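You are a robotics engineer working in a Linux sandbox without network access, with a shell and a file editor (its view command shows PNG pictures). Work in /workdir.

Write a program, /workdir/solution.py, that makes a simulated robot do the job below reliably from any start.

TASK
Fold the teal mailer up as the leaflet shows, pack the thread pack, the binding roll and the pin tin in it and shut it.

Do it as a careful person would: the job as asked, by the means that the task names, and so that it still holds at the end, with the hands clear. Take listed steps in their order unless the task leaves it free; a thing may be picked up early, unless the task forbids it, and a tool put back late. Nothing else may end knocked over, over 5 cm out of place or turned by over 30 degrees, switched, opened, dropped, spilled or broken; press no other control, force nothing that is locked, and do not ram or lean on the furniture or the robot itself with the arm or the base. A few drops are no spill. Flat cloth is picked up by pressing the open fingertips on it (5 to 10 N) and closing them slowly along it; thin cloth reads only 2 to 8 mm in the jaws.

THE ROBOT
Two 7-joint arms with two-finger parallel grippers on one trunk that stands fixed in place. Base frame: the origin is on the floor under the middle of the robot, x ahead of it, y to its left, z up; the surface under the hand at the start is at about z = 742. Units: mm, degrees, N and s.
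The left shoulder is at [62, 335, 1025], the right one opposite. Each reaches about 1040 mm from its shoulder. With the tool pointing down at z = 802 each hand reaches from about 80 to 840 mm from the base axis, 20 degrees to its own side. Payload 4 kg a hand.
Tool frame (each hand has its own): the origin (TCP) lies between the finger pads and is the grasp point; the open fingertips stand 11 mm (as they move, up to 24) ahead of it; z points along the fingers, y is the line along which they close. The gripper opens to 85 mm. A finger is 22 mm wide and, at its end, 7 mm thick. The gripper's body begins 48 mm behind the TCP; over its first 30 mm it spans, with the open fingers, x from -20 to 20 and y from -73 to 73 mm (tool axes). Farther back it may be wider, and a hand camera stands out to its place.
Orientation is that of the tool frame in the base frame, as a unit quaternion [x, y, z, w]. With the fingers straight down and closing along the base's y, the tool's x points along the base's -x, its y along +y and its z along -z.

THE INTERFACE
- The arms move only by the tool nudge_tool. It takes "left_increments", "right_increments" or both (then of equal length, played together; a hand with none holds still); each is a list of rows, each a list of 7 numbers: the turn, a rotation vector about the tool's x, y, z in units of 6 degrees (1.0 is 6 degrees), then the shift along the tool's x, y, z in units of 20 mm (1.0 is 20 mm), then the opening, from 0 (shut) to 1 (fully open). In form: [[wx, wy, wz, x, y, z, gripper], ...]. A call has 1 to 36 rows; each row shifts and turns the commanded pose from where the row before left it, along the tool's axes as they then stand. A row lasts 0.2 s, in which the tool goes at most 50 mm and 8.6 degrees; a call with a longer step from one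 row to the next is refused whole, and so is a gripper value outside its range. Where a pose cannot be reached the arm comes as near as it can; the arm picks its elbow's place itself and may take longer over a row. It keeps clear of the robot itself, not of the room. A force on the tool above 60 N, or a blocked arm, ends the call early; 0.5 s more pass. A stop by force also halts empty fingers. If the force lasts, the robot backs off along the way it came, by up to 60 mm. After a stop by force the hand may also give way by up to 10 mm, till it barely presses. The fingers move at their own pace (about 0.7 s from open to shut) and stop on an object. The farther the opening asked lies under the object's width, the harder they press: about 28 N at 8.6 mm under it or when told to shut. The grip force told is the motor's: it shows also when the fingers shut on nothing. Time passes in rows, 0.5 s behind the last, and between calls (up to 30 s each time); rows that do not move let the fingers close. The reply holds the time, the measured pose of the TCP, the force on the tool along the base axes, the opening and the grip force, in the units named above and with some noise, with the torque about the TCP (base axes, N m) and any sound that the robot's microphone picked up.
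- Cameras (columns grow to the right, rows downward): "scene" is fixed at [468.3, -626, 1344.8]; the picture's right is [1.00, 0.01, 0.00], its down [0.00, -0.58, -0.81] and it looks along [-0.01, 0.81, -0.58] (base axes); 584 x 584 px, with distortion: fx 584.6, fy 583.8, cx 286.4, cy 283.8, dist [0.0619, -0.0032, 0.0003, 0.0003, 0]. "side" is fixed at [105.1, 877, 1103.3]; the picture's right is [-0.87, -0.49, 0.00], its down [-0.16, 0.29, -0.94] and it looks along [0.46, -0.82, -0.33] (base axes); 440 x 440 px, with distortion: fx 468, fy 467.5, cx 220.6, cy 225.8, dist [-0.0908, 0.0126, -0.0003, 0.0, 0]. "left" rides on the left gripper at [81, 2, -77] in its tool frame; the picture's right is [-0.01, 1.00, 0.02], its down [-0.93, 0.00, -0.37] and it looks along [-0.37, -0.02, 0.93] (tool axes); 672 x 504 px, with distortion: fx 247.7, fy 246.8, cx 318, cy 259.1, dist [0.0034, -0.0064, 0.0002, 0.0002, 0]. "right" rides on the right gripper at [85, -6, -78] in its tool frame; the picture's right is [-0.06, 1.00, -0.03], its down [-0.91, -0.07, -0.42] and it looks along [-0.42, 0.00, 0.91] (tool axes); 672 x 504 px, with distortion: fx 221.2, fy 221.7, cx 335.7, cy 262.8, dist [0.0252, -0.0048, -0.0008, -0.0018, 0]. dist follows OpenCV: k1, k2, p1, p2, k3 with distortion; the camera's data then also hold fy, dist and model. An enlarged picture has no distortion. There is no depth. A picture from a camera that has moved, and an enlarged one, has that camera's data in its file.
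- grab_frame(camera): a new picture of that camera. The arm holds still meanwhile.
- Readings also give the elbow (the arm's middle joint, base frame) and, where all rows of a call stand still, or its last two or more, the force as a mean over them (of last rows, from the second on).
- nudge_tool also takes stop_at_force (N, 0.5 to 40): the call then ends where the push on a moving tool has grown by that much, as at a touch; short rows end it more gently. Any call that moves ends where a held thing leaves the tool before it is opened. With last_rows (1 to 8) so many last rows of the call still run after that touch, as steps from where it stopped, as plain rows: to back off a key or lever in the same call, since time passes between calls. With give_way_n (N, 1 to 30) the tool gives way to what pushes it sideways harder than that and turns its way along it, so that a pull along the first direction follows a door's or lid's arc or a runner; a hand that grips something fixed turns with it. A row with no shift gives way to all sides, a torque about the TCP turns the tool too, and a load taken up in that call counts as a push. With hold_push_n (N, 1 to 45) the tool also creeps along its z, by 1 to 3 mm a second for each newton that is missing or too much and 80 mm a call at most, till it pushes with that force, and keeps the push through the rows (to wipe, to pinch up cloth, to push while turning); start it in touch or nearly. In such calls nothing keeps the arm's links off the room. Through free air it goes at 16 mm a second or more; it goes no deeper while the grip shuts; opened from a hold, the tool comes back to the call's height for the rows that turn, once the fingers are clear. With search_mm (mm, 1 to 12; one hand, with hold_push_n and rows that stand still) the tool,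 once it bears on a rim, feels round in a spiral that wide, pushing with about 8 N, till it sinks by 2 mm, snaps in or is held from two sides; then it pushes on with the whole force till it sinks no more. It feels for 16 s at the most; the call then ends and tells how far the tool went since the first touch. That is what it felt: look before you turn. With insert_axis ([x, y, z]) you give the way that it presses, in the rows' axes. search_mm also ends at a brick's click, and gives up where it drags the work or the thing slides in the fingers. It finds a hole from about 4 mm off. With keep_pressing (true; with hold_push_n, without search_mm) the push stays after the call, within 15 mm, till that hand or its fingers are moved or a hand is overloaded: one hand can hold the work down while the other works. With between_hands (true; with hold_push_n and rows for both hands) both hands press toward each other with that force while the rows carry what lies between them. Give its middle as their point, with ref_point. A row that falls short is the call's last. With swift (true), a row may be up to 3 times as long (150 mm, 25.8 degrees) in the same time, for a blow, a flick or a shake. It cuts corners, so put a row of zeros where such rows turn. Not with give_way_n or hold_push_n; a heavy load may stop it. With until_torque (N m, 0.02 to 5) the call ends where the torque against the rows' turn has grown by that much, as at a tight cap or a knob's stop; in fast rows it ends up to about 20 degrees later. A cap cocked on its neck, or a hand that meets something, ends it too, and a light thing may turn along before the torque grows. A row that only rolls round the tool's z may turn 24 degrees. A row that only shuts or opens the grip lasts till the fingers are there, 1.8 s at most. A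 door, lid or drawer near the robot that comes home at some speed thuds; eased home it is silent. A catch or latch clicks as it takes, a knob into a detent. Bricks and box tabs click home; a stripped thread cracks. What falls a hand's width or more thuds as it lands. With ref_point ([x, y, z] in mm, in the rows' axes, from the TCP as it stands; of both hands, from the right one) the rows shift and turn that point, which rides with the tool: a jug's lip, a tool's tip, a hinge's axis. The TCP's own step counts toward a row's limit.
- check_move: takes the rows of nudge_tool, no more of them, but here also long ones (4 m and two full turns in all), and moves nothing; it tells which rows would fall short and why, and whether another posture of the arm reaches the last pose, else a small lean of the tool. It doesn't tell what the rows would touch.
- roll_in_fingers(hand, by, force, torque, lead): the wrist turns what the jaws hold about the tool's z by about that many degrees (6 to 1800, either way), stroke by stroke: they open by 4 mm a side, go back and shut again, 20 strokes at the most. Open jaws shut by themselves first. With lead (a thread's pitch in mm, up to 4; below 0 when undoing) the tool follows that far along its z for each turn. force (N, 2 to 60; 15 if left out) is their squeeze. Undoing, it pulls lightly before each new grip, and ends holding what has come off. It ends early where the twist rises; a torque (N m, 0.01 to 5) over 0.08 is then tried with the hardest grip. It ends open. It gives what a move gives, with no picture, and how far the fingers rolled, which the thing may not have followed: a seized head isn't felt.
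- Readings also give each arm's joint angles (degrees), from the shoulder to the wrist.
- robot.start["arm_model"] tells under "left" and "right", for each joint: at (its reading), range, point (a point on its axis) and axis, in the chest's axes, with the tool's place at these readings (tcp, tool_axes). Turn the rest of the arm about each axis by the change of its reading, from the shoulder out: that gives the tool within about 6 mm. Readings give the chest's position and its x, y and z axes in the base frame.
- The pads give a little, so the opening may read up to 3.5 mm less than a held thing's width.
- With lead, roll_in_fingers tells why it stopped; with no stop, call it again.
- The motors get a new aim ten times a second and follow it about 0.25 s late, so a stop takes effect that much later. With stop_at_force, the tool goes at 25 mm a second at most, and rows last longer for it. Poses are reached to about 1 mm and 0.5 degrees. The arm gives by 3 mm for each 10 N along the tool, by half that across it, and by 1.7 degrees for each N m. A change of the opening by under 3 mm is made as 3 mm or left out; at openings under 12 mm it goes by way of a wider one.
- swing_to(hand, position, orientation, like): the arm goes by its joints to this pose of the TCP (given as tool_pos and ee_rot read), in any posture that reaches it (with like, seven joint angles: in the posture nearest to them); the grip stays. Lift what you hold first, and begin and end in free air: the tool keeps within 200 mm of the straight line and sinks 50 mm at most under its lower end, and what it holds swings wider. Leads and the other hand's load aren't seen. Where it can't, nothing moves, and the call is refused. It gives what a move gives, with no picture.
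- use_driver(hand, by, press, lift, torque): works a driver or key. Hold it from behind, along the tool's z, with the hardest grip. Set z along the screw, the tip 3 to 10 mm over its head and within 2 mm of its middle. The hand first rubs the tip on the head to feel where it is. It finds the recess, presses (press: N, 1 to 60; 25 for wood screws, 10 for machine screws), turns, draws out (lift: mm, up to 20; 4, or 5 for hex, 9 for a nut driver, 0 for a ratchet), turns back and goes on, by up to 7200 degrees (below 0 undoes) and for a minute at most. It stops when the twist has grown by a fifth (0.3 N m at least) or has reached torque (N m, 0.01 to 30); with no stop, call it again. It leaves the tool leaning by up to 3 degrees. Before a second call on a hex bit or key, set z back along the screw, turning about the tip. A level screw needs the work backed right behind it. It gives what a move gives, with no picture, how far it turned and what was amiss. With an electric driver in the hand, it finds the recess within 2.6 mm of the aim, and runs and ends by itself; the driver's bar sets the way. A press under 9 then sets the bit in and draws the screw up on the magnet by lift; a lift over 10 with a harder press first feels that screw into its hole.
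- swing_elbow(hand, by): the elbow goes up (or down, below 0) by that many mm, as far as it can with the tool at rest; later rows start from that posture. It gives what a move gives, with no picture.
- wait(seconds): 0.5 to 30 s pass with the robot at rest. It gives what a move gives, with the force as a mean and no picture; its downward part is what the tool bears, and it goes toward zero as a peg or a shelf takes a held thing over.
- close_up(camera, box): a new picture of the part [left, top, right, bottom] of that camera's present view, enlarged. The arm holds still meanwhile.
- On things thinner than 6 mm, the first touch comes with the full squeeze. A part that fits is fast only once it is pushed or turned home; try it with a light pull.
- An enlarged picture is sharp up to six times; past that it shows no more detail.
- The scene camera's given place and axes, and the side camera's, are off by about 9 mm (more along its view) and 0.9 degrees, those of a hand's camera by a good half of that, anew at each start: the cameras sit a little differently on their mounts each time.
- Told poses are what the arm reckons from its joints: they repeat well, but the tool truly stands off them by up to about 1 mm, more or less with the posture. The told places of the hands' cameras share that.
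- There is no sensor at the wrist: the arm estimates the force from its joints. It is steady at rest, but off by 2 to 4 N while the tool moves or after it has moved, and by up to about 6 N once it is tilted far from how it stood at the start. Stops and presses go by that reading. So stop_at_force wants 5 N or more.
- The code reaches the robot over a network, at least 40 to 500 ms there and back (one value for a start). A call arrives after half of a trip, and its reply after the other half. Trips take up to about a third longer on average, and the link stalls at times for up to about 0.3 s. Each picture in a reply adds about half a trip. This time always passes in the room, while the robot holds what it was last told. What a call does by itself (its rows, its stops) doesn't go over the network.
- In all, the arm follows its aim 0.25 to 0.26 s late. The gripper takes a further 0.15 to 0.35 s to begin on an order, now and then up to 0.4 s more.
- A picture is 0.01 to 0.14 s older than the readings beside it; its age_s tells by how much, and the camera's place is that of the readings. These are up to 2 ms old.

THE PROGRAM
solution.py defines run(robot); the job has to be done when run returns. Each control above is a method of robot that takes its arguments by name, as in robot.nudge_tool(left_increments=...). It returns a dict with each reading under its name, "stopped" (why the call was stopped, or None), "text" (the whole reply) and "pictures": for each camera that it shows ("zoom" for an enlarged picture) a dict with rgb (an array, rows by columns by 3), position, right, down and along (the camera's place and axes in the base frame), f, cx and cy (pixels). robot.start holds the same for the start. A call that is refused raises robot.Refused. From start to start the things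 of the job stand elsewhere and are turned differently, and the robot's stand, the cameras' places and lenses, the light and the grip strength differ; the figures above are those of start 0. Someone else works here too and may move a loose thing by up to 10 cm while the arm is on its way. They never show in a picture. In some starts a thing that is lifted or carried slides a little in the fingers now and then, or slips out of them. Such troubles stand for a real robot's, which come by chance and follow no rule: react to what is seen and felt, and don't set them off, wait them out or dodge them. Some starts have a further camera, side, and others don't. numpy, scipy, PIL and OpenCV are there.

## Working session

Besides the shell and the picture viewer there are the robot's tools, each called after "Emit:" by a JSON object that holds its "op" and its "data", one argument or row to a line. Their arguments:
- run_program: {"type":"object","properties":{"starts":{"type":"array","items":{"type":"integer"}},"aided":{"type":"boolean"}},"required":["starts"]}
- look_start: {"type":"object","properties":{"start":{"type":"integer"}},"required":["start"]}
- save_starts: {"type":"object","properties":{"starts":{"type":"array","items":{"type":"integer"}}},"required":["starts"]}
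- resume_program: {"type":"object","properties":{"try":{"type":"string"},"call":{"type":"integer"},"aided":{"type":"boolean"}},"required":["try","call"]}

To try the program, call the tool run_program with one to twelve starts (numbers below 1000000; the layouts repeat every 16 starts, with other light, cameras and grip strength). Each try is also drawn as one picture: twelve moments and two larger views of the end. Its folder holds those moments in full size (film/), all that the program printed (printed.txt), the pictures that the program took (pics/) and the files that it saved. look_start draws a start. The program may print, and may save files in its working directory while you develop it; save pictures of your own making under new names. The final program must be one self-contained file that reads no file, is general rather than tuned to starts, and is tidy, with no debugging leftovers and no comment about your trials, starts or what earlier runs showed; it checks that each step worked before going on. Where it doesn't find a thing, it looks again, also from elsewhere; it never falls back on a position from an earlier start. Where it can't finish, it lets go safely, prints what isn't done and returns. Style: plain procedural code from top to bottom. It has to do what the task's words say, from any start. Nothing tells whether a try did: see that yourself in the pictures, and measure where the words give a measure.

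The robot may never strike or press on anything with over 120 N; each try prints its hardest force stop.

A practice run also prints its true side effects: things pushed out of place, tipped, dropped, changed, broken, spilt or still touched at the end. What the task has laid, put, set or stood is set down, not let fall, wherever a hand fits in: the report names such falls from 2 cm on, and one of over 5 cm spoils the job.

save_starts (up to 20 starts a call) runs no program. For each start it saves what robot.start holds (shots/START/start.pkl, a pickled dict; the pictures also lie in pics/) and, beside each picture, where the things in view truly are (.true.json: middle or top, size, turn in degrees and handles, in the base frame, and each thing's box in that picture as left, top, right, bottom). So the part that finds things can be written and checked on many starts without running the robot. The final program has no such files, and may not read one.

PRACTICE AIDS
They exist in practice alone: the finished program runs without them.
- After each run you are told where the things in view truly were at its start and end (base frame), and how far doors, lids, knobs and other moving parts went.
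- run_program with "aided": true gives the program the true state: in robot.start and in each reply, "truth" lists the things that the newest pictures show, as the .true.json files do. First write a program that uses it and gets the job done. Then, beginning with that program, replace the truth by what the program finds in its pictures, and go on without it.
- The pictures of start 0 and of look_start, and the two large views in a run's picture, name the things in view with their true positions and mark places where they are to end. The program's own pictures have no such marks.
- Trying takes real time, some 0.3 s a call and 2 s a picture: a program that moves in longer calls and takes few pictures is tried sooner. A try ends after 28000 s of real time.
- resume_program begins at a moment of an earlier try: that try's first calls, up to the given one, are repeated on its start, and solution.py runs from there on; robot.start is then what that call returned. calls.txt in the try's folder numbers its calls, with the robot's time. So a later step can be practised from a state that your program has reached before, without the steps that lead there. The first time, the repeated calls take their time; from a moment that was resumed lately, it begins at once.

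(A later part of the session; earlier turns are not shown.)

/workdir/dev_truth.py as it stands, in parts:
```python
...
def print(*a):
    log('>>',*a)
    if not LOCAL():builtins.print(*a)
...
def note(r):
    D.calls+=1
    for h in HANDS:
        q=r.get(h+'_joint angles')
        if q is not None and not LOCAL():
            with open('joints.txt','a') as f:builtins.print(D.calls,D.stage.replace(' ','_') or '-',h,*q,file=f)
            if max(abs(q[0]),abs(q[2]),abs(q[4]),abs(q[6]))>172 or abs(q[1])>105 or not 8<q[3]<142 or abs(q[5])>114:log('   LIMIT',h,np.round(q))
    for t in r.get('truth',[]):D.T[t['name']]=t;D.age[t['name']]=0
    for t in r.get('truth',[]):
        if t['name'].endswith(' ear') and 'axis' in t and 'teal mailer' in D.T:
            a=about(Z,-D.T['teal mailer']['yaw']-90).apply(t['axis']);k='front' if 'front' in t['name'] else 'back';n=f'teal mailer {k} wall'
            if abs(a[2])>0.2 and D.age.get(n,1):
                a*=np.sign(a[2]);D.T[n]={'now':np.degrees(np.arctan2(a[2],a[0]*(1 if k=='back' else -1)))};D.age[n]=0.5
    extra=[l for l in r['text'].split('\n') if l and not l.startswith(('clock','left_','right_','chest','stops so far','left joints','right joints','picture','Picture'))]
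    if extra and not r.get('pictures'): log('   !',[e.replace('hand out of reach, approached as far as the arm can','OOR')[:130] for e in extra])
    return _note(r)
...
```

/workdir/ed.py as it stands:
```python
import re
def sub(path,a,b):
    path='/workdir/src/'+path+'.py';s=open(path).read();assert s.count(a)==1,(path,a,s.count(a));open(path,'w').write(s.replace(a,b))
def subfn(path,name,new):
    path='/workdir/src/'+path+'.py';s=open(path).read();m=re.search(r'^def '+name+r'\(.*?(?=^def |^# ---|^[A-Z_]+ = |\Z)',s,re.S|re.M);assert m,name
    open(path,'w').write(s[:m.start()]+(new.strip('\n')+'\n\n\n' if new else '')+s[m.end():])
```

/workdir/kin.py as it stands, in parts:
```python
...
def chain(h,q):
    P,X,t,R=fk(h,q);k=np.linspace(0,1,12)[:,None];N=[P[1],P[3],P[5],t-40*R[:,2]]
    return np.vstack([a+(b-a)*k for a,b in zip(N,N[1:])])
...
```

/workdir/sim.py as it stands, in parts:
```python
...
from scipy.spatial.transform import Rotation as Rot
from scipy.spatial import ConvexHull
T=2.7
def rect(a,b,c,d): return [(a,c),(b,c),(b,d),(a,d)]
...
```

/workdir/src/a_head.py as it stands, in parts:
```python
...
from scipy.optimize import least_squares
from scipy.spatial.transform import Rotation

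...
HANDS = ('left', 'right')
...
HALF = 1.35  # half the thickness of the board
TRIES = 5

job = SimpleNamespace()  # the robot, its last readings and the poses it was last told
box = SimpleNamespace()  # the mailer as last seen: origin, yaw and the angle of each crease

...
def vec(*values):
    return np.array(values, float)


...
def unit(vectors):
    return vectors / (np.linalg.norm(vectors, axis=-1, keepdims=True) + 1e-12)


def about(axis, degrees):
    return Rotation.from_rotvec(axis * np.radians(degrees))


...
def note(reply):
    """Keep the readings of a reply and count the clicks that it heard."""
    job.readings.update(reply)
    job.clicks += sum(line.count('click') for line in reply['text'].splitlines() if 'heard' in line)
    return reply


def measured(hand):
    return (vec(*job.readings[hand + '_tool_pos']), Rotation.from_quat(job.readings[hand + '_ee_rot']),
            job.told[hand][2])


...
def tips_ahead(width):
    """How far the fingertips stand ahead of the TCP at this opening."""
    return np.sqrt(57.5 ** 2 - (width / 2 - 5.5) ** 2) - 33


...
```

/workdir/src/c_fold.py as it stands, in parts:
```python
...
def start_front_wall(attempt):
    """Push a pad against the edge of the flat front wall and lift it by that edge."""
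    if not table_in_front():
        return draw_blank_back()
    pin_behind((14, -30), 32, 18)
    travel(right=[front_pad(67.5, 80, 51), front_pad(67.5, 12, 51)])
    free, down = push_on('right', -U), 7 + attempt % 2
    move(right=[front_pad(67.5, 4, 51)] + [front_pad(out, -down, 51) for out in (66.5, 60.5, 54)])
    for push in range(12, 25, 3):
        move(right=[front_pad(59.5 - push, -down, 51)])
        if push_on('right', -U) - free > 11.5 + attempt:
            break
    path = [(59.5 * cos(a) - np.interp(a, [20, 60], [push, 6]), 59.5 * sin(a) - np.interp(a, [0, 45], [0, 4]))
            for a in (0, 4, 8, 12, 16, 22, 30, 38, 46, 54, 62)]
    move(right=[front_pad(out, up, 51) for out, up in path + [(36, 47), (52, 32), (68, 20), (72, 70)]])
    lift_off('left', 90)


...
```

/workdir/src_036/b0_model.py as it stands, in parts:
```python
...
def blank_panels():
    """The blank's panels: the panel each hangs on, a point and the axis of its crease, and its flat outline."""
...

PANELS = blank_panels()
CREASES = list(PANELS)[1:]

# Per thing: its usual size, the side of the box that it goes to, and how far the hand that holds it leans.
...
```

Emit:
{"op": "resume_program", "data": {
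  "try": "045_start120",
  "call": 31,
  "aided": true
}}

```text
start 120: the program ran to its end; ended at 117 s after 37 calls; force stops 0; side effects: none; picture: runs/046_start120/film.png
truly, at the start (base frame, mm): teal mailer middle [464.0, 245.0, 736.0], turned -113.0 degrees; thread pack middle [501.0, -150.0, 752.0], turned -41.0 degrees; teal mailer inside top [467.0, 243.0, 738.0], turned -113.0 degrees; binding roll middle [543.0, -82.0, 754.0], turned 30.0 degrees; pin tin middle [462.0, -234.0, 749.0], turned -32.0 degrees; order tray middle [499.0, -159.0, 741.0], turned -22.0 degrees; teal mailer left back ear middle [591.0, 323.0, 736.0], turned to 0.0 degrees (shut 90.0, open 0.0); teal mailer left outer wall middle [513.0, 363.0, 736.0], turned to -0.0 degrees (shut 90.0, open 0.0); teal mailer back wall middle [545.0, 211.0, 736.0], turned to -0.0 degrees (shut 90.0, open 0.0); teal mailer left wall top middle [525.0, 393.0, 736.0], turned to 0.0 degrees (shut 90.0, open 0.0); teal mailer left lid wing middle [668.0, 277.0, 736.0], turned to 0.0 degrees (shut 90.0, open 0.0); teal mailer left inner wall middle [538.0, 423.0, 736.0], turned to 0.0 degrees (shut 90.0, open 0.0); teal mailer lid middle [626.0, 177.0, 736.0], turned to -0.0 degrees (shut 90.0, open 0.0); teal mailer left front ear middle [430.0, 390.0, 736.0], turned to -0.0 degrees (shut 90.0, open 0.0); teal mailer front wall middle [382.0, 279.0, 736.0], turned to 0.0 degrees (shut 90.0, open 0.0); teal mailer right back ear middle [497.0, 100.0, 736.0], turned to 0.0 degrees (shut 90.0, open 0.0)
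truly, at the end (base frame, mm): teal mailer middle [468.0, 242.0, 736.0], turned -111.0 degrees; thread pack middle [501.0, -150.0, 752.0], turned -41.0 degrees; teal mailer inside top [471.0, 241.0, 738.0], turned -111.0 degrees; binding roll middle [543.0, -82.0, 754.0], turned 30.0 degrees; pin tin middle [462.0, -234.0, 749.0], turned -32.0 degrees; teal mailer left front ear middle [433.0, 386.0, 748.0], turned to 0.0 degrees (shut 90.0, open 0.0); teal mailer right inner wall middle [397.0, 62.0, 736.0], turned to -0.0 degrees (shut 90.0, open 0.0); teal mailer right wall top middle [409.0, 92.0, 736.0], turned to -0.0 degrees (shut 90.0, open 0.0); teal mailer right back ear middle [505.0, 98.0, 736.0], turned to 0.0 degrees (shut 90.0, open 0.0); teal mailer left inner wall middle [538.0, 422.0, 737.0], turned to -0.0 degrees (shut 90.0, open 0.0); teal mailer right outer wall middle [421.0, 123.0, 736.0], turned to 0.1 degrees (shut 90.0, open 0.0); teal mailer left wall top middle [526.0, 392.0, 737.0], turned to 0.0 degrees (shut 90.0, open 0.0); teal mailer left outer wall middle [514.0, 361.0, 736.0], turned to 0.5 degrees (shut 90.0, open 0.0); teal mailer right lid wing middle [593.0, 76.0, 736.0], turned to 0.0 degrees (shut 90.0, open 0.0); teal mailer right front ear middle [345.0, 160.0, 748.0], turned to 0.0 degrees (shut 90.0, open 0.0); order tray middle [499.0, -159.0, 741.0], turned -22.0 degrees
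truly, parts that move: teal mailer left back ear turns from 90 (shut) to 0 (open) degrees: 0 at the start, 0 to 0.1 on the way, 0.1 at the end; teal mailer left outer wall turns from 90 (shut) to 0 (open) degrees: -0 at the start, -0 to 0.5 on the way, 0.5 at the end; teal mailer back wall turns from 90 (shut) to 0 (open) degrees: -0 at the start, -0 to -0 on the way, 0 at the end; teal mailer left wall top turns from 90 (shut) to 0 (open) degrees: 0 at the start, 0 to 0 on the way, 0 at the end; teal mailer left lid wing turns from 90 (shut) to 0 (open) degrees: 0 at the start, 0 to 0 on the way, 0 at the end; teal mailer left inner wall turns from 90 (shut) to 0 (open) degrees: 0 at the start, 0 to 0 on the way, -0 at the end; teal mailer lid turns from 90 (shut) to 0 (open) degrees: -0 at the start, -0 to -0 on the way, -0 at the end; teal mailer left front ear turns from 90 (shut) to 0 (open) degrees: -0 at the start, -0 to -0 on the way, 0 at the end
```

```bash
cd /workdir && W=150 ./lg '046*' | grep -v "^   !" | head -40
```

```text
# 046_start120
== start_front_wall 0 call 2
travel t43 r[-136,-50,10] f[0,-0,1] w0 | x=464 y=245 yaw=-22
press_down t57 l[14,-30,7] f[-2,2,36] w86 |
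locate t58 l[14,-31,7] f[-2,2,36] w86 |
start_front_ t62 r[-93,-49,2] f[-4,0,8] w53 |
start_front_ t63 r[-91,-49,2] f[-8,-1,9] w54 |
start_front_ t64 r[-91,-49,2] f[-11,-2,10] w55 |
start_front_ t65 r[-90,-49,2] f[-14,1,7] w56 |
start_front_ t69 r[-106,-50,73] f[-0,-0,-0] w51 | F=7 x=466 y=243
== start_front_wall 1 call 20
press_down t96 l[14,-30,7] f[-3,3,36] w86 |
locate t97 l[14,-30,7] f[-3,3,36] w86 |
start_front_ t102 r[-93,-48,2] f[-5,-1,10] w54 |
start_front_ t102 r[-90,-48,2] f[-9,-1,9] w54 |
start_front_ t103 r[-90,-48,2] f[-11,-2,10] w55 |
start_front_ t104 r[-89,-48,2] f[-13,-1,9] w56 |
start_front_ t108 r[-106,-50,73] f[1,-0,1] w52 | F=26 x=468
```

```bash
cd /workdir && python3 - <<'E'
from ed import *
sub('c_fold',"[push, 6]","[push, push / 2]")
E
cat > recs.py <<'E'
import pickle,glob,cv2,numpy as np
def load(f):
    r=pickle.load(open(f,'rb'))
    for v in r['views']:v['pic']['rgb']=cv2.imdecode(v['pic']['png'],1)
    return r
def files(run):return sorted(glob.glob(f'runs/{run}/rec*.pkl'),key=lambda f:int(f.split('rec')[1][:-4]))
def montage(ims,cols,w=None,out='pics/a.jpg'):
    if w:ims=[cv2.resize(i,(w,int(w*ims[0].shape[0]/ims[0].shape[1])),interpolation=cv2.INTER_AREA) for i in ims]
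    while len(ims)%cols:ims.append(ims[0]*0)
    cv2.imwrite(out,np.vstack([np.hstack(ims[i:i+cols]) for i in range(0,len(ims),cols)])[:,:,::-1],[1,88])
E
python3 - <<'E'
from recs import *
for f in files('045_start97'):
    r=pickle.load(open(f,'rb'));print(f.split('rec')[1][:-4],r['fn'],r['stage'],[a for a in r['args'] if isinstance(a,str)],len(r['views']),end=' | ')
print();print({k:(v if k!='png' else 0) for k,v in r['views'][0]['pic'].items()});print(r['views'][0]['st'].keys())
import collections
print({d.split('/')[1]:len(files(d.split('/')[1])) for d in sorted(glob.glob('runs/0*')) if files(d.split('/')[1])})
E
nproc; free -g | head -2
```

```text
01 find_blank  [] 2 | 02 calibrate  [] 8 | 03 thing  ['thread pack'] 1 | 04 thing  ['pin tin'] 1 | 05 thing  ['binding roll'] 1 | 06 locate  [] 2 | 07 locate start_front_wall [] 2 | 08 locate start_front_wall ['front'] 2 | 09 locate start_front_wall [] 2 | 10 locate start_front_wall ['front'] 2 | 11 locate start_front_wall [] 2 | 12 locate start_front_wall ['front'] 2 | 13 locate fold_front_wall [] 2 | 14 locate fold_front_wall ['front'] 2 | 15 locate raise_back_wall ['front', 'back'] 2 | 16 locate raise_back_wall ['back'] 2 | 17 locate fold_back_wall [] 2 | 18 locate fold_back_wall ['back'] 2 | 19 locate slide_mailer ['front'] 2 | 20 locate slide_mailer ['front'] 2 | 21 locate fold_ears left ['front'] 2 | 22 locate fold_ears left ['left back ear', 'left front ear'] 2 | 23 locate fold_ears right ['front'] 2 | 24 locate fold_ears right ['right back ear', 'right front ear'] 2 | 25 locate fold_side left ['front'] 2 | 26 locate fold_side left ['front', 'back'] 2 | 27 locate fold_side left ['front', 'back', 'left side'] 2 | 28 locate press_tabs left [] 2 | 29 locate fold_side right ['front'] 2 | 30 locate fold_side right ['front',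 'back', 'right side'] 2 | 31 locate press_tabs right [] 2 | 32 thing pack thread pack ['thread pack'] 1 | 33 thing pack thread pack ['thread pack'] 2 | 34 still pack thread pack ['thread pack'] 1 | 35 locate pack thread pack [] 2 | 36 thing pack thread pack ['thread pack'] 1 | 37 thing pack thread pack ['thread pack'] 2 | 38 still pack thread pack ['thread pack'] 1 | 39 thing pack thread pack ['thread pack'] 2 | 40 locate pack thread pack [] 2 | 41 thing pack pin tin ['pin tin'] 1 | 42 thing pack pin tin ['pin tin'] 2 | 43 still pack pin tin ['pin tin'] 1 | 44 thing pack pin tin ['thread pack'] 2 | 45 locate pack pin tin [] 2 | 46 thing pack binding roll ['binding roll'] 1 | 47 thing pack binding roll ['binding roll'] 2 | 48 still pack binding roll ['binding roll'] 1 | 49 thing pack binding roll ['thread pack'] 2 | 50 locate pack binding roll [] 2 | 51 locate fold_wing right ['lid', 'tuck'] 2 | 52 locate fold_wing right ['right wing'] 2 | 53 locate fold_wing right ['lid', 'tuck'] 2 | 54 locate fold_wing right ['right wing'] 2 | 55 locate fold_wing left ['lid', 'tuck'] 2 | 56 locate fold_wing left ['left wing'] 2 | 57 locate fold_tuck [] 2 | 58 locate fold_tuck ['lid', 'tuck'] 2 | 59 locate shut_lid [] 2 | 60 locate shut_lid ['lid', 'tuck'] 2 | 61 locate press_lid ['lid'] 2 | 
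{'position': array([ 415.4,  460.6, 1029.9]), 'right': array([-0.9978, -0.0615,  0.0246]), 'down': array([-0.0662,  0.9178, -0.3916]), 'along': array([ 0.0015, -0.3924, -0.9198]), 'f': 239.9, 'cx': 324.7, 'cy': 245.0, 'fy': 239.7, 'dist': array([-0.0201,  0.0181, -0.0006,  0.0012,  0.    ]), 'model': 'radial', 'age_s': 0.02, 'png': 0}
dict_keys(['stopped', 'text', 'clock', 'left_tool_pos', 'left_ee_rot', 'left_contact_force', 'left_ft_torque', 'left_width', 'left_finger_force', 'left_joint angles', 'left_elbow', 'right_tool_pos', 'right_ee_rot', 'right_contact_force', 'right_ft_torque', 'right_width', 'right_finger_force', 'right_joint angles', 'right_elbow', 'chest position', 'chest axes', "left joints allow a turn about the tool's z of", "right joints allow a turn about the tool's z of", 'taken', 'left_mean force', 'right_mean force', 'stopped in row 4 (left hand)', 'stopped in row 4 (right hand)', 'heard', 'stopped in row 7 (right hand)'])
{'028_start11': 14, '028_start14': 13, '028_start2': 14, '028_start5': 7, '028_start6': 19, '028_start8': 1, '029_start11': 34, '029_start14': 24, '029_start2': 31, '029_start5': 14, '029_start6': 28, '029_start8': 14, '031_start19': 30, '031_start29': 30, '031_start32': 32, '031_start46': 30, '031_start53': 15, '031_start56': 30, '035_start27': 28, '035_start38': 25, '035_start53': 31, '035_start62': 55, '036_start109': 56, '036_start127': 28, '036_start67': 28, '036_start74': 14, '036_start81': 14, '036_start92': 28, '044_start106': 16, '044_start112': 16, '044_start117': 16, '044_start120': 16, '044_start126': 16, '044_start97': 16, '045_start106': 57, '045_start112': 53, '045_start120': 16, '045_start97': 61}
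2
               total        used        free      shared  buff/cache   available
Mem:               3           0           3           0           0           3
```

```bash
cd /workdir && python3 - <<'E'
from recs import *
F=files('045_start106');ims=[]
for i in (1,2):
    r=load(F[i-1])
    for v in r['views']:
        im=v['pic']['rgb'].copy();cv2.putText(im,f"{i} {r['fn']} {v['hand']}",(5,25),0,.8,(255,255,0),2);ims.append(im)
for i in (3,6):
    r=load(F[i-1]);v=r['views'][-1];im=v['pic']['rgb'].copy();cv2.putText(im,f"{i} {r['fn']} {v['hand']}",(5,25),0,.8,(255,255,0),2);ims.append(im)
montage(ims,4,440)
E
```

```text
(no output)
```

View /workdir/pics/a.jpg

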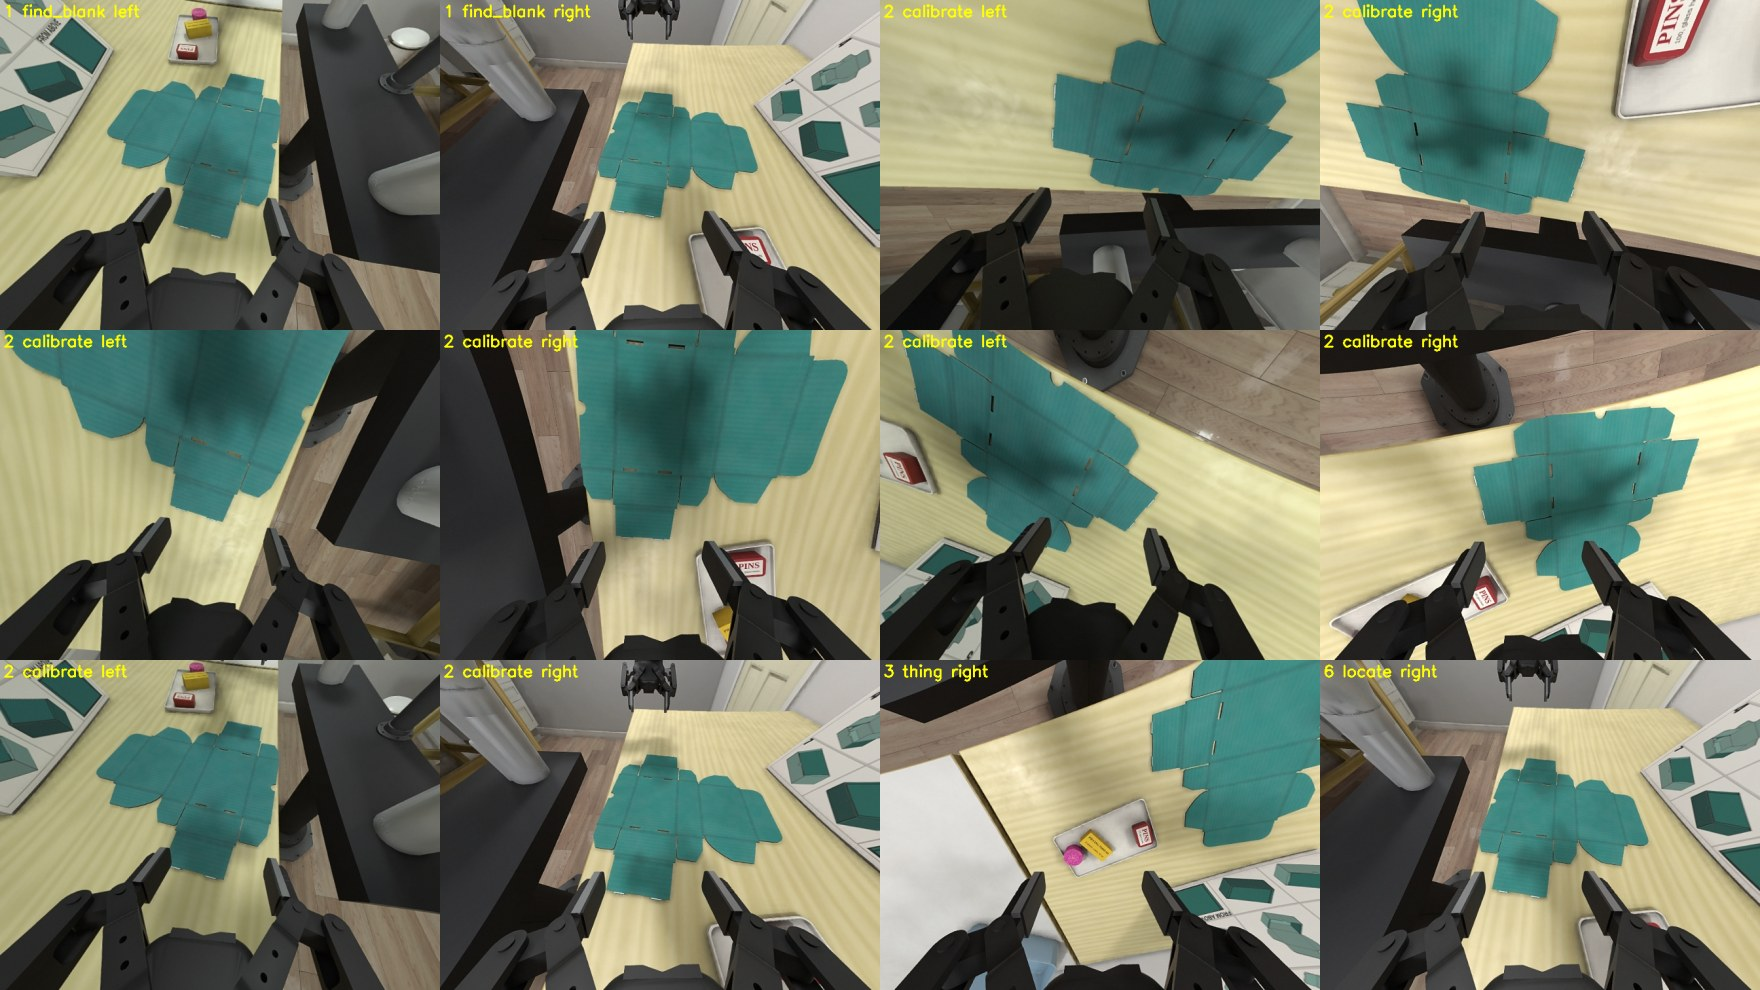

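```bash
cd /workdir && python3 - <<'E'
from recs import *
F=files('045_start97');ims=[]
for i in (11,15,16,17,21,24,26,27,51,56,59,60):
    r=load(F[i-1])
    for v in r['views']:
        im=v['pic']['rgb'].copy();cv2.putText(im,f"{i} {r['stage']} {v['hand'][0]}",(5,25),0,.9,(255,255,0),2);ims.append(im)
montage(ims,4,440)
E
```

```text
(no output)
```

View /workdir/pics/a.jpg

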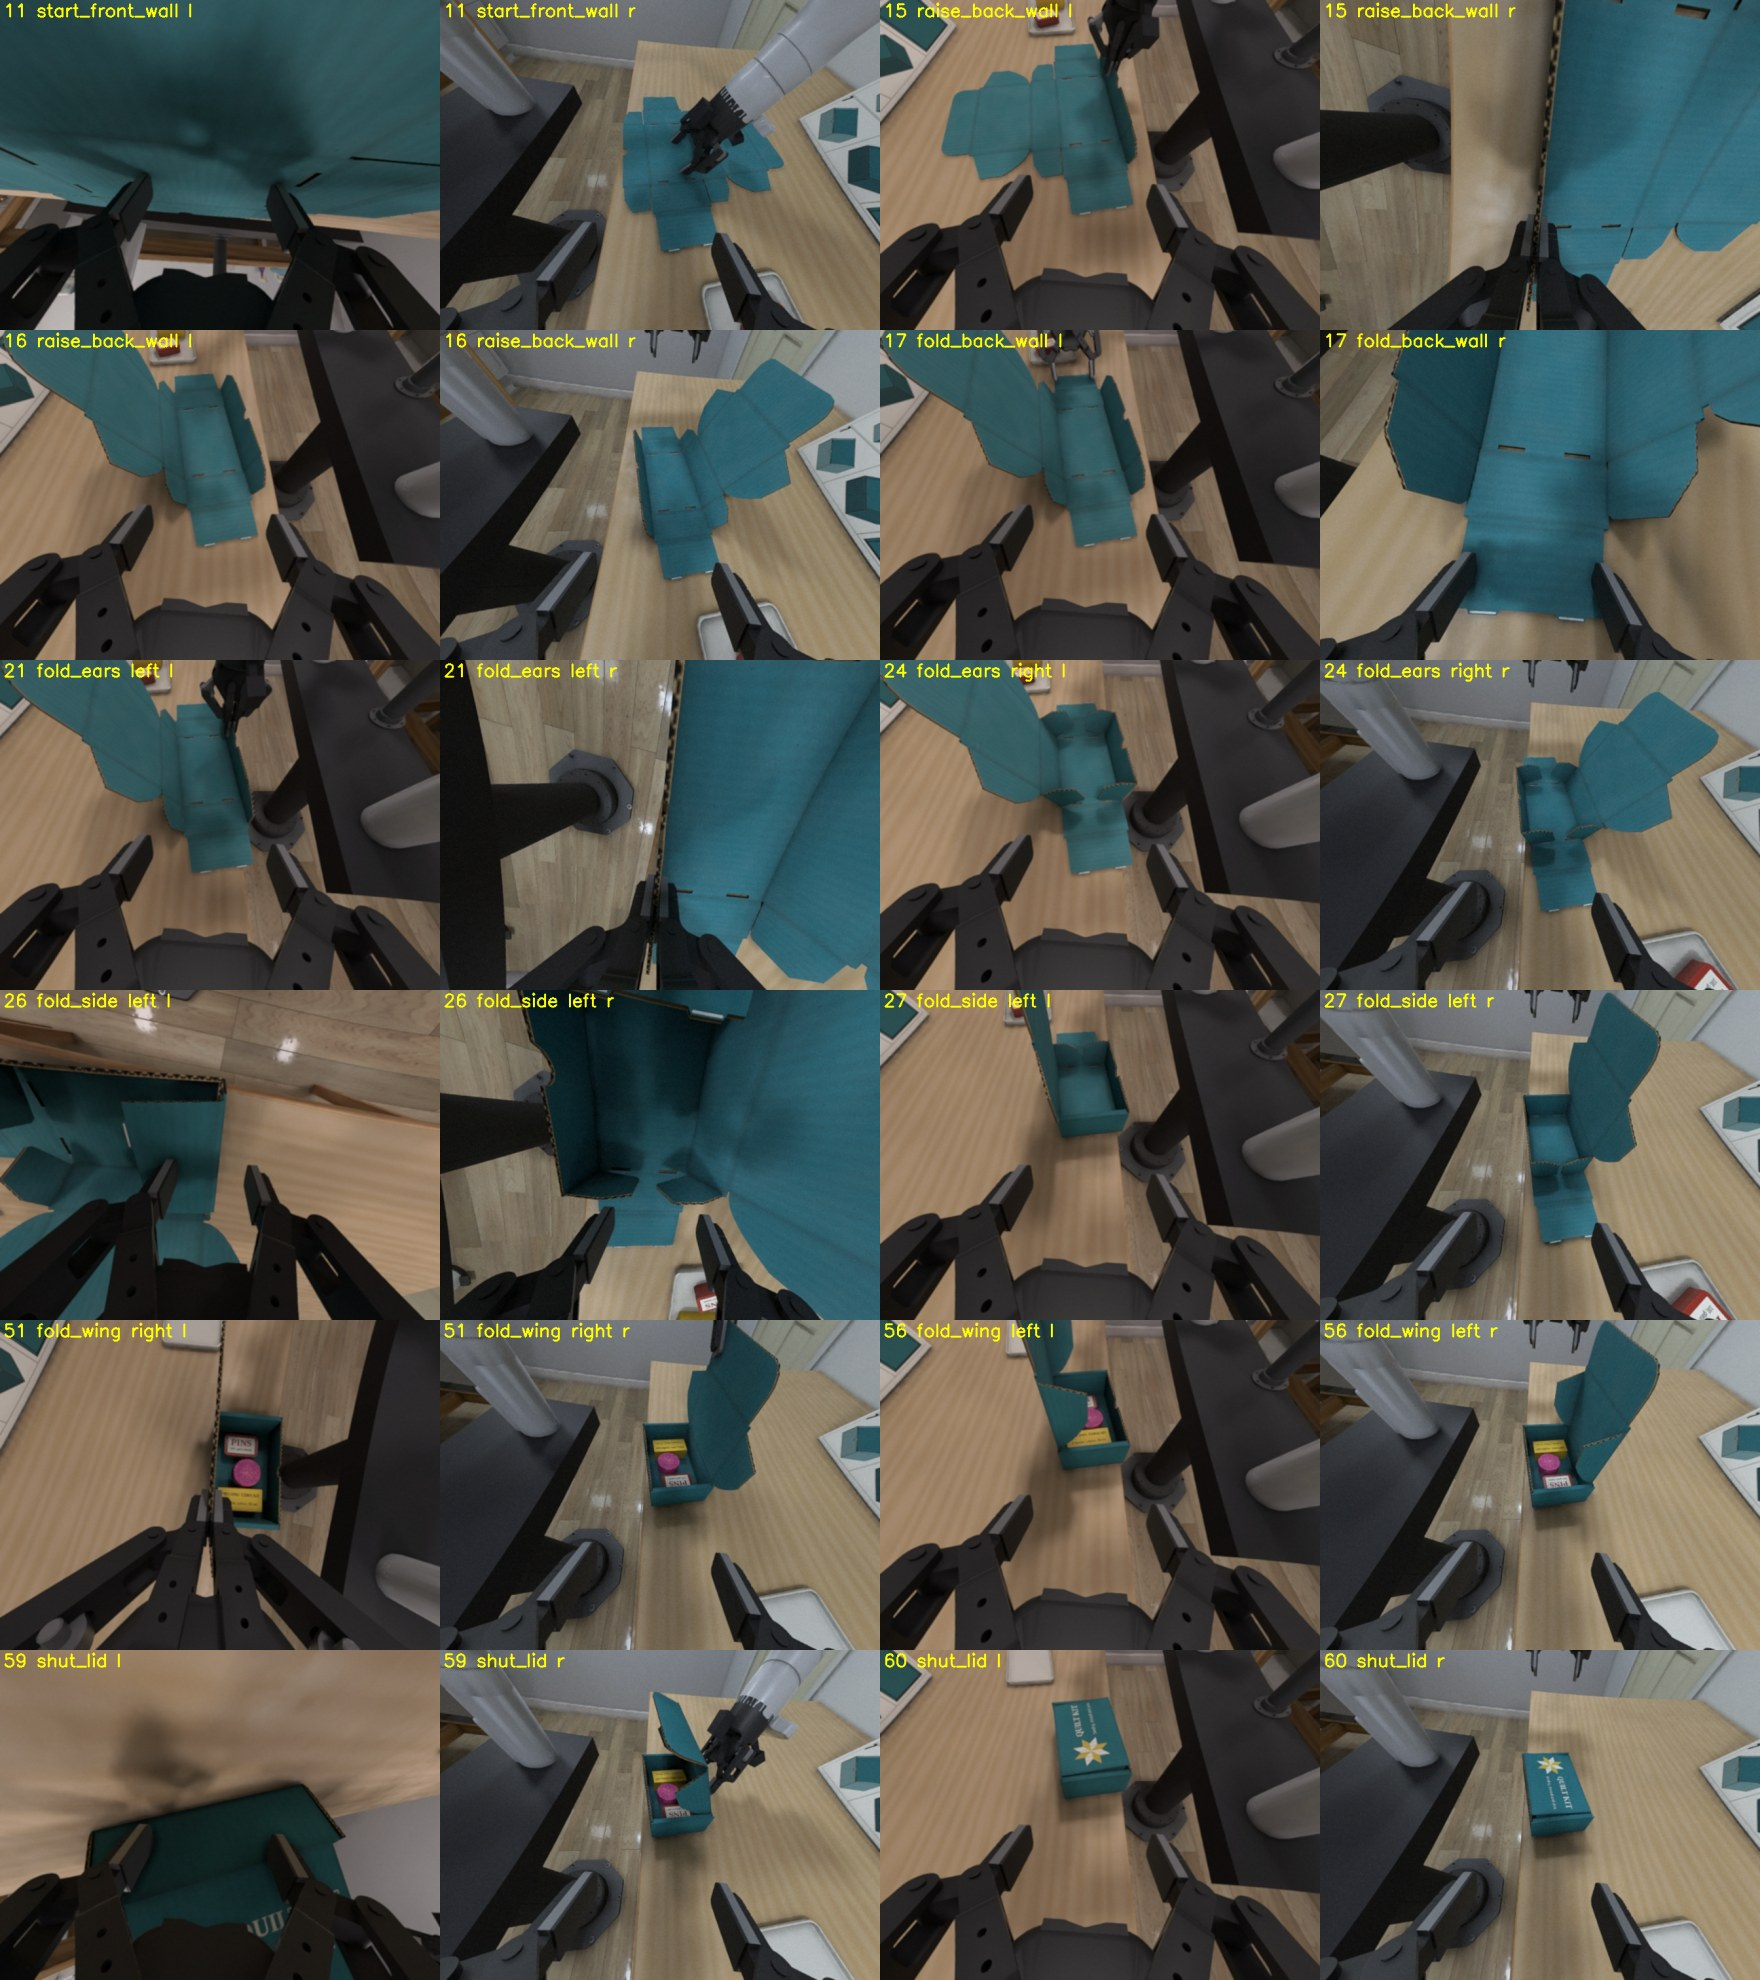

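```bash
cd /workdir && cat > src/b1_see.py <<'E'
# ---------------------------------------------------------------- pictures

def hand_spheres(hand):
    """Spheres (x, y, z, radius) that cover a hand and its forearm."""
    tcp, turn, _ = measured(hand)
    half, tip = job.readings[hand + '_width'] / 2, tips_ahead(job.readings[hand + '_width'])
    finger = [(7, half + 4, tip - 4, 9), (7, half + 8, tip - 36, 12), (9, half + 14, tip - 52, 18), (8, 52, -72, 22)]
    link = [(9, half + 8, tip - 44, 14), (9, 14, -76, 14)]
    chains = [vec(*chain) * (x, y, 1, 1) for chain in (finger, link) for x in (1, -1) for y in (1, -1)]
    chains += [vec((0, 0, -104, 46), (0, 0, -310, 62))]
    spheres = np.vstack([np.linspace(a, b, 6) for chain in chains for a, b in zip(chain, chain[1:])] + [(70, 0, -105, 45)])
    spheres[:, :3] = tcp + turn.apply(spheres[:, :3])
    return np.vstack([spheres, np.linspace(spheres[-2], (*job.readings[hand + '_elbow'], 70), 8)])


def take_view(hand):
    """An undistorted picture from a hand's camera, with what is teal in it and what the arms may hide."""
    picture = note(job.robot.grab_frame(camera=hand))['pictures'][hand]
    focal, centre = vec(picture['f'], picture.get('fy', picture['f'])), vec(picture['cx'], picture['cy'])
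    lens = np.vstack([np.c_[np.diag(focal), centre], Z])
    rows, columns = picture['rgb'].shape[:2]
    maps = cv2.initUndistortRectifyMap(lens, vec(*picture.get('dist', [0] * 5)), None, lens, (columns, rows), cv2.CV_32F)
    rgb = cv2.remap(np.float32(picture['rgb']), *maps, cv2.INTER_LINEAR, borderMode=cv2.BORDER_REPLICATE)
    rgb = cv2.GaussianBlur(rgb, (0, 0), 0.6)
    view = SimpleNamespace(hand=hand, rgb=rgb, focal=focal, centre=centre, size=vec(columns, rows),
                           told=(vec(*picture['position']), vec(picture['right'], picture['down'], picture['along'])))
    aim(view, job.trim[hand])
    view.cyan = rgb @ np.float32([-1, 0.5, 0.5])
    view.teal = view.cyan / (rgb @ np.float32([1, 0.5, 0.5]) + 14)
    spheres = np.vstack([hand_spheres(each) for each in HANDS])
    view.spheres = spheres[np.linalg.norm(spheres[:, :3] - view.eye, axis=1) > spheres[:, 3] + 5]
    grid = np.mgrid[:columns:COARSE, :rows:COARSE].T
    hidden = behind_arms(view, view.eye + 900 * rays(view, grid.reshape(-1, 2))).reshape(grid.shape[:2])
    view.gain = np.where(view.teal[::COARSE, ::COARSE] > TEAL, 1, np.where(hidden, 0, -0.7)).astype(np.float32)
    return view


def aim(view, trim):
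    """Correct the told place of a camera by a shift and a turn along its own axes."""
    eye, axes = view.told
    view.eye, view.axes = eye + trim[:3] @ axes, about(trim[3:], 1).as_matrix() @ axes


def project(view, points):
    seen = (points - view.eye) @ view.axes.T
    return view.centre + view.focal * seen[..., :2] / np.maximum(seen[..., 2:], 5)


def rays(view, pixels):
    return unit(np.c_[(pixels - view.centre) / view.focal, np.ones(len(pixels))] @ view.axes)


def behind_arms(view, points):
    sights, centres = points - view.eye, view.spheres[:, :3] - view.eye
    along = np.clip(unit(sights) @ centres.T, 0, np.linalg.norm(sights, axis=1)[:, None])
    gaps = np.sum(centres ** 2, axis=1) - 2 * along * (unit(sights) @ centres.T) + along ** 2
    return (gaps < view.spheres[:, 3] ** 2).any(axis=1)


def profiles(image, pixels, normals, offsets):
    """The image's values along a short line through each of the pixels."""
    spots = np.float32(pixels[:, None] + normals[:, None] * offsets[:, None])
    return cv2.remap(image, spots, None, cv2.INTER_LINEAR) if len(pixels) else np.zeros((0, len(offsets)))


# ---------------------------------------------------------------- finding the mailer

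def placements(state):
    """For each panel, the matrix that takes it from the flat blank to the base frame."""
    frames = np.tile(np.eye(4), (len(PANELS), 1, 1))
    frames[:, :3, :3] = about(BLANK.axes, state[3:, None]).as_matrix()
    frames[:, :3, 3] = BLANK.pivots - np.einsum('pij,pj->pi', frames[:, :3, :3], BLANK.pivots)
    frames[0, :3, 3] = state[:3] + HALF * Z
    for panel, parent in enumerate(BLANK.parents, 1):
        frames[panel] = frames[parent] @ frames[panel]
    return frames


def placed(frames, panels, points):
    return np.einsum('pij,pj->pi', frames[panels, :3, :3], points) + frames[panels, :3, 3]


def first_panel(frames, eye, points):
    """How far along the line of sight to each point the nearest panel lies, as a share of the way."""
    nearest = np.full(len(points), np.inf)
    for frame, sides in zip(frames, BLANK.hulls):
        start, sights = (eye - frame[:3, 3]) @ frame[:3, :3], (points - eye) @ frame[:3, :3]
        share = -start[2] / (sights[:, 2] + 1e-9)
        inside = ((start[:2] + share[:, None] * sights[:, :2]) @ sides[:, :2].T + sides[:, 2] < 0).all(axis=1)
        nearest = np.where(inside & (share > 0), np.minimum(nearest, share), nearest)
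    return nearest


def overlap(views, state):
    """How well the mailer's silhouette covers what is teal, and nothing else."""
    rim, total = placed(placements(state), BLANK.panels, BLANK.rim), 0
    for view in views:
        drawn = np.zeros(view.gain.shape, np.uint8)
        for outline in np.split(np.int32(project(view, rim) * 16 / COARSE), BLANK.splits):
            cv2.fillPoly(drawn, [outline], 1, shift=4)
        total += cv2.mean(view.gain, drawn)[0] * cv2.countNonZero(drawn) * np.sum((view.eye - box.origin) ** 2)
    return total


def visible_edges(view, state):
    """The points of the panels' rims at which teal should end in a view, with their pixels and outward directions."""
    frames = placements(state)
    sights = np.einsum('pji,pj->pi', frames[BLANK.panels, :3, :3], view.eye - placed(frames, BLANK.panels, BLANK.rim))
    flat = BLANK.rim + HALF * np.sign(sights[:, 2:]) * Z
    points = placed(frames, BLANK.panels, flat)
    pixels = project(view, points)
    outward, onward = (project(view, placed(frames, BLANK.panels, flat + step)) - pixels
                       for step in (BLANK.outward, np.cross(Z, BLANK.outward)))
    normals = unit(onward[:, ::-1] * (1, -1))
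    normals *= np.sign(np.sum(normals * outward, axis=1))[:, None]
    distances, sights = np.linalg.norm(sights, axis=1), unit(sights)
    shown = (np.abs(pixels - view.size / 2) < view.size / 2 - 14).all(axis=1) & (np.abs(sights[:, 2]) > 0.1)
    shown[shown] = ~behind_arms(view, points[shown])
    shown[shown] = (first_panel(frames, view.eye, points[shown]) - 1) * distances[shown] > -1
    against_room = np.isinf(first_panel(frames, view.eye, view.eye + rays(view, (pixels + 3 * normals)[shown])))
    shown[shown] = against_room | (BLANK.is_cut & (np.sum(sights * BLANK.outward, axis=1) > 0.3))[shown]
    return SimpleNamespace(panels=BLANK.panels[shown], flat=flat[shown], pixels=pixels[shown], normals=normals[shown])


def edge_strengths(view, edges, reach):
    """How sharply teal ends across each edge, in steps of half a pixel to either side."""
    offsets = np.arange(-reach - 2, reach + 2.1, 0.5)
    cyan, teal = (profiles(image, edges.pixels, edges.normals, offsets) for image in (view.cyan, view.teal))
    inside, outside = teal[:, :-8], np.minimum(teal[:, 6:-2], teal[:, 8:])
    fading = np.clip((inside - outside - 0.04) / 0.14, 0, 1) * (inside > TEAL)
    return offsets[4:-4], fading, np.maximum(cyan[:, 3:-5] - cyan[:, 5:-3], 0) * fading


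def matched_edges(view, state, reach):
    """The visible edges, each moved to where teal really ends near it."""
    edges = visible_edges(view, state)
    offsets, fading, strengths = edge_strengths(view, edges, reach)
    best = np.argmax(strengths * (1 - 0.6 * (offsets / reach) ** 2), axis=1)
    peaks = strengths ** 2 * (np.abs(offsets - offsets[best, None]) < 1.6) + 1e-9
    edges.misses = peaks @ offsets / peaks.sum(axis=1)
    edges.pixels = edges.pixels + edges.misses[:, None] * edges.normals
    edges.weights = fading[np.arange(len(best)), best]
    return edges


def refine(views, state, leeway, trim_leeway=np.zeros(6), reaches=(10, 6, 4, 3, 3)):
    """Fit the mailer's edges to the pictures. `leeway` tells how far each number is likely to be off."""
    start = np.r_[state, job.trim['left'], job.trim['right']]
    scales = np.r_[leeway, trim_leeway, trim_leeway]
    steps = np.diag(scales)[scales > 0]

    def apply(change):
        state, job.trim['left'], job.trim['right'] = np.split(start + change @ steps, [-12, -6])
        for view in views:
            aim(view, job.trim[view.hand])
        return state

    def misses(change):
        frames = placements(apply(change))
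        return np.concatenate([change] + [
            edges.weights * np.sum((project(view, placed(frames, edges.panels, edges.flat)) - edges.pixels)
                                   * edges.normals, axis=1) for view, edges in zip(views, matches)])

    change = np.zeros(len(steps))
    for reach in reaches:
        matches = [matched_edges(view, apply(change), reach) for view in views]
        now = misses(change)
        slopes = np.array([misses(change + 0.01 * step) - now for step in np.eye(len(change))]).T / 0.01
        move_by = np.zeros(len(change))
        for _ in range(8):
            trust = 1 / (1 + ((now + slopes @ move_by) / (0.25 * reach)) ** 2)
            trust[:len(change)] = 1
            move_by = -np.linalg.solve(slopes.T * trust @ slopes, slopes.T @ (trust * now))
        change += move_by
    return apply(change)


def varied(state, changes):
    state = state.copy()
    for name, value in changes.items():
        state[STATE.index(name)] = value
    return state


def likely_folds(part):
    """The ways in which a part of the mailer may have come to rest."""
    if part.endswith('side'):
        names = [part.replace('side', panel) for panel in ('outer', 'top', 'inner')]
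        return [dict(zip(names, (outer, *roll))) for outer in range(0, 91, 10)
                for roll in ((0, 0), (10, 10), (25, 35), (40, 70), (82, 97))]
    return [{part: angle} for angle in range(0, 111 if part.endswith(('ear', 'wing')) else 94, 3)]


def climb(views, state, strides):
    """Shift and turn the mailer for as long as its silhouette fits better."""
    best = overlap(views, state)
    for stride in strides:
        for _ in range(12):
            options = [state + sign * stride * step for step in np.eye(len(state))[[0, 1, 3]] * [[1], [1], [0.4]]
                       for sign in (1, -1)]
            scores = [overlap(views, option) for option in options]
            if max(scores) <= best:
                break
            best, state = max(scores), options[np.argmax(scores)]
    return state


def edge_evidence(views, state):
    """How many of the edges that should show do so."""
    return sum(np.sum(edge_strengths(view, visible_edges(view, state), 0.5)[1].max(axis=1) - 0.25) for view in views)


def fit_mailer(views, moved):
    state = np.r_[box.origin, box.yaw, [box.fold[name] for name in CREASES]]
    for strides in ((24, 8), (8, 3)):
        for part in moved:
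            state = max((varied(state, folds) for folds in [{}] + likely_folds(part)), key=partial(overlap, views))
        state = climb(views, state, strides)
    loose = {name: 8 for part in moved for name in likely_folds(part)[0]}
    leeway = varied(np.r_[6, 6, 0, 3, [1.5] * len(CREASES)], loose)
    state = refine(views, state, leeway)
    for part in moved:
        if part.endswith(('ear', 'wing')):
            state = max((varied(state, folds) for folds in [{}] + likely_folds(part)), key=partial(edge_evidence, views))
    return refine(views, state, leeway, reaches=(3, 3))


def adopt(state):
    box.origin, box.yaw, box.fold = state[:3], state[3], dict(zip(CREASES, state[4:]))


def locate(*moved):
    adopt(fit_mailer([take_view(hand) for hand in HANDS], moved))


def calibrate(views):
    state = np.r_[box.origin, box.yaw, np.zeros(len(CREASES))]
    leeway = np.r_[20, 20, 20, 5, np.zeros(len(CREASES))]
    adopt(refine(views, state, leeway, vec(1, 1, 1, 0.1, 0.1, 0.1), (24, 16, 10, 6, 4, 3, 3)))


E
python3 - <<'E'
from ed import *
sub('b0_model','''PANELS = blank_panels()
CREASES = list(PANELS)[1:]
''','''def blank_arrays():
    """The panels as arrays, with points all along their rims. A rim is cut where no panel goes on beyond it."""
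    parents, pivots, axes, outlines = zip(*PANELS.values())
    panels, rim, outward = [], [], []
    for panel, outline in enumerate(outlines):
        corners = np.c_[outline, np.zeros(len(outline))]
        winding = np.sign(cv2.contourArea(np.float32(outline), oriented=True))
        for a, b in zip(corners, np.roll(corners, -1, axis=0)):
            count = int(np.linalg.norm(b - a) / 7) + 1
            panels += [panel] * count
            rim += [a + (b - a) * (k + 0.5) / count for k in range(count)]
            outward += [winding * np.cross(unit(b - a), Z)] * count
    hulls = [ConvexHull(outline).equations for outline in outlines]
    beyond = np.array(rim) + 0.7 * np.array(outward) + Z
    return SimpleNamespace(
        parents=[list(PANELS).index(parent) for parent in parents[1:]], pivots=np.c_[pivots, np.zeros(len(pivots))],
        axes=np.array(axes), hulls=hulls, panels=np.array(panels), splits=np.flatnonzero(np.diff(panels)) + 1,
        rim=np.array(rim), outward=np.array(outward),
        is_cut=~np.any([(beyond @ sides.T < 0).all(axis=1) for sides in hulls], axis=0))


PANELS = blank_panels()
BLANK = blank_arrays()
CREASES = list(PANELS)[1:]
STATE = ['x', 'y', 'z', 'yaw'] + CREASES
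''')
sub('a_head','from scipy.spatial.transform','from scipy.spatial import ConvexHull\nfrom scipy.spatial.transform')
sub('a_head','TRIES = 5\n','TRIES = 5\nTEAL = 0.15  # how much a pixel of the mailer lacks red at least\nCOARSE = 3  # silhouettes are compared at every third pixel\n')
E
cat > vt.py <<'E'
# offline vision harness
import glob,time,sys,os
os.environ['OMP_NUM_THREADS']=os.environ['OPENBLAS_NUM_THREADS']='1'
from recs import *
cv2.setNumThreads(1)
exec(''.join(open(f).read() for f in sorted(glob.glob('src/*.py'))))
np.set_printoptions(precision=1,suppress=True,linewidth=200)
class Rb:
    def grab_frame(s,camera):return dict(s.v['st'],text='',pictures={camera:s.v['pic']})
job.robot=Rb();job.readings={};job.clicks=0;job.things={};job.packed=set()
def views_of(r):
    out=[]
    for v in r['views']:job.robot.v=v;out.append(take_view(v['hand']))
    return out
def st(s):return np.r_[s[0],s[1],[s[2].get(k,0) for k in CREASES]]
def now():return st((box.origin,box.yaw,box.fold))
def draw(view,state,k=2,crop=True,truth=None):
    im=cv2.resize(np.uint8(np.clip(view.rgb*1.25,0,255)),None,fx=k,fy=k,interpolation=cv2.INTER_CUBIC)
    e=visible_edges(view,state);m=matched_edges(view,state,3)
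    for p,w,d in zip(e.pixels,m.weights,m.misses):cv2.circle(im,tuple(np.int32(((p+.5)*k-.5)*16)),22,(255,255,0) if w>.5 and abs(d)<1.2 else (255,0,0),-1,cv2.LINE_AA,4)
    h=cv2.resize(np.uint8(view.gain==0),im.shape[1::-1],interpolation=0)>0;im[h]=im[h]*.7+np.array([60,0,60])
    if crop and len(e.pixels):
        lo,hi=e.pixels.min(0)-15,e.pixels.max(0)+15;s=min(max(hi-lo),503);c=np.clip((lo+hi)/2-s/2,0,view.size-s-1)
        im=im[int(c[1]*k):int((c[1]+s)*k),int(c[0]*k):int((c[0]+s)*k)];im=cv2.resize(im,(600,600))
    return im
RUNS=[d.split('/')[1] for d in sorted(glob.glob('runs/*')) if files(d.split('/')[1]) and d[5:8]>='029']
def calib(run):
    job.trim={h:np.zeros(6) for h in HANDS};F=files(run)
    r=[q for q in map(load,F[:3]) if q['fn']=='calibrate'][0];t=st(r['state']);adopt(t+np.r_[6,-5,8,1,np.zeros(16)]);V_=views_of(r);calibrate(V_);return V_,t
E
python3 - <<'E'
from vt import *
print(len(BLANK.rim))
for run in RUNS:
    t0=time.time();V_,t=calib(run);m=[matched_edges(v,now(),3) for v in V_];d=np.concatenate([e.misses[e.weights>.5] for e in m])
    print(run,(now()-t)[:4],job.trim['left'],job.trim['right'],f'{np.median(d):.2f} {np.median(abs(d)):.2f} n{len(d)} {time.time()-t0:.1f}s')
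montage([draw(v,now()) for v in V_[:6]],3)
E
```

```text
901Traceback (most recent call last):
  File "<stdin>", line 4, in <module>
  File "/workdir/vt.py", line 29, in calib
    r=[q for q in map(load,F[:3]) if q['fn']=='calibrate'][0];t=st(r['state']);adopt(t+np.r_[6,-5,8,1,np.zeros(16)]);V_=views_of(r);calibrate(V_);return V_,t
                                                                                                                        ~~~~~~~~^^^
  File "/workdir/vt.py", line 13, in views_of
    for v in r['views']:job.robot.v=v;out.append(take_view(v['hand']))
                                                 ~~~~~~~~~^^^^^^^^^^^
  File "<string>", line 372, in take_view
  File "<string>", line 347, in hand_spheres
  File "<string>", line 81, in measured
AttributeError: 'types.SimpleNamespace' object has no attribute 'told'
```

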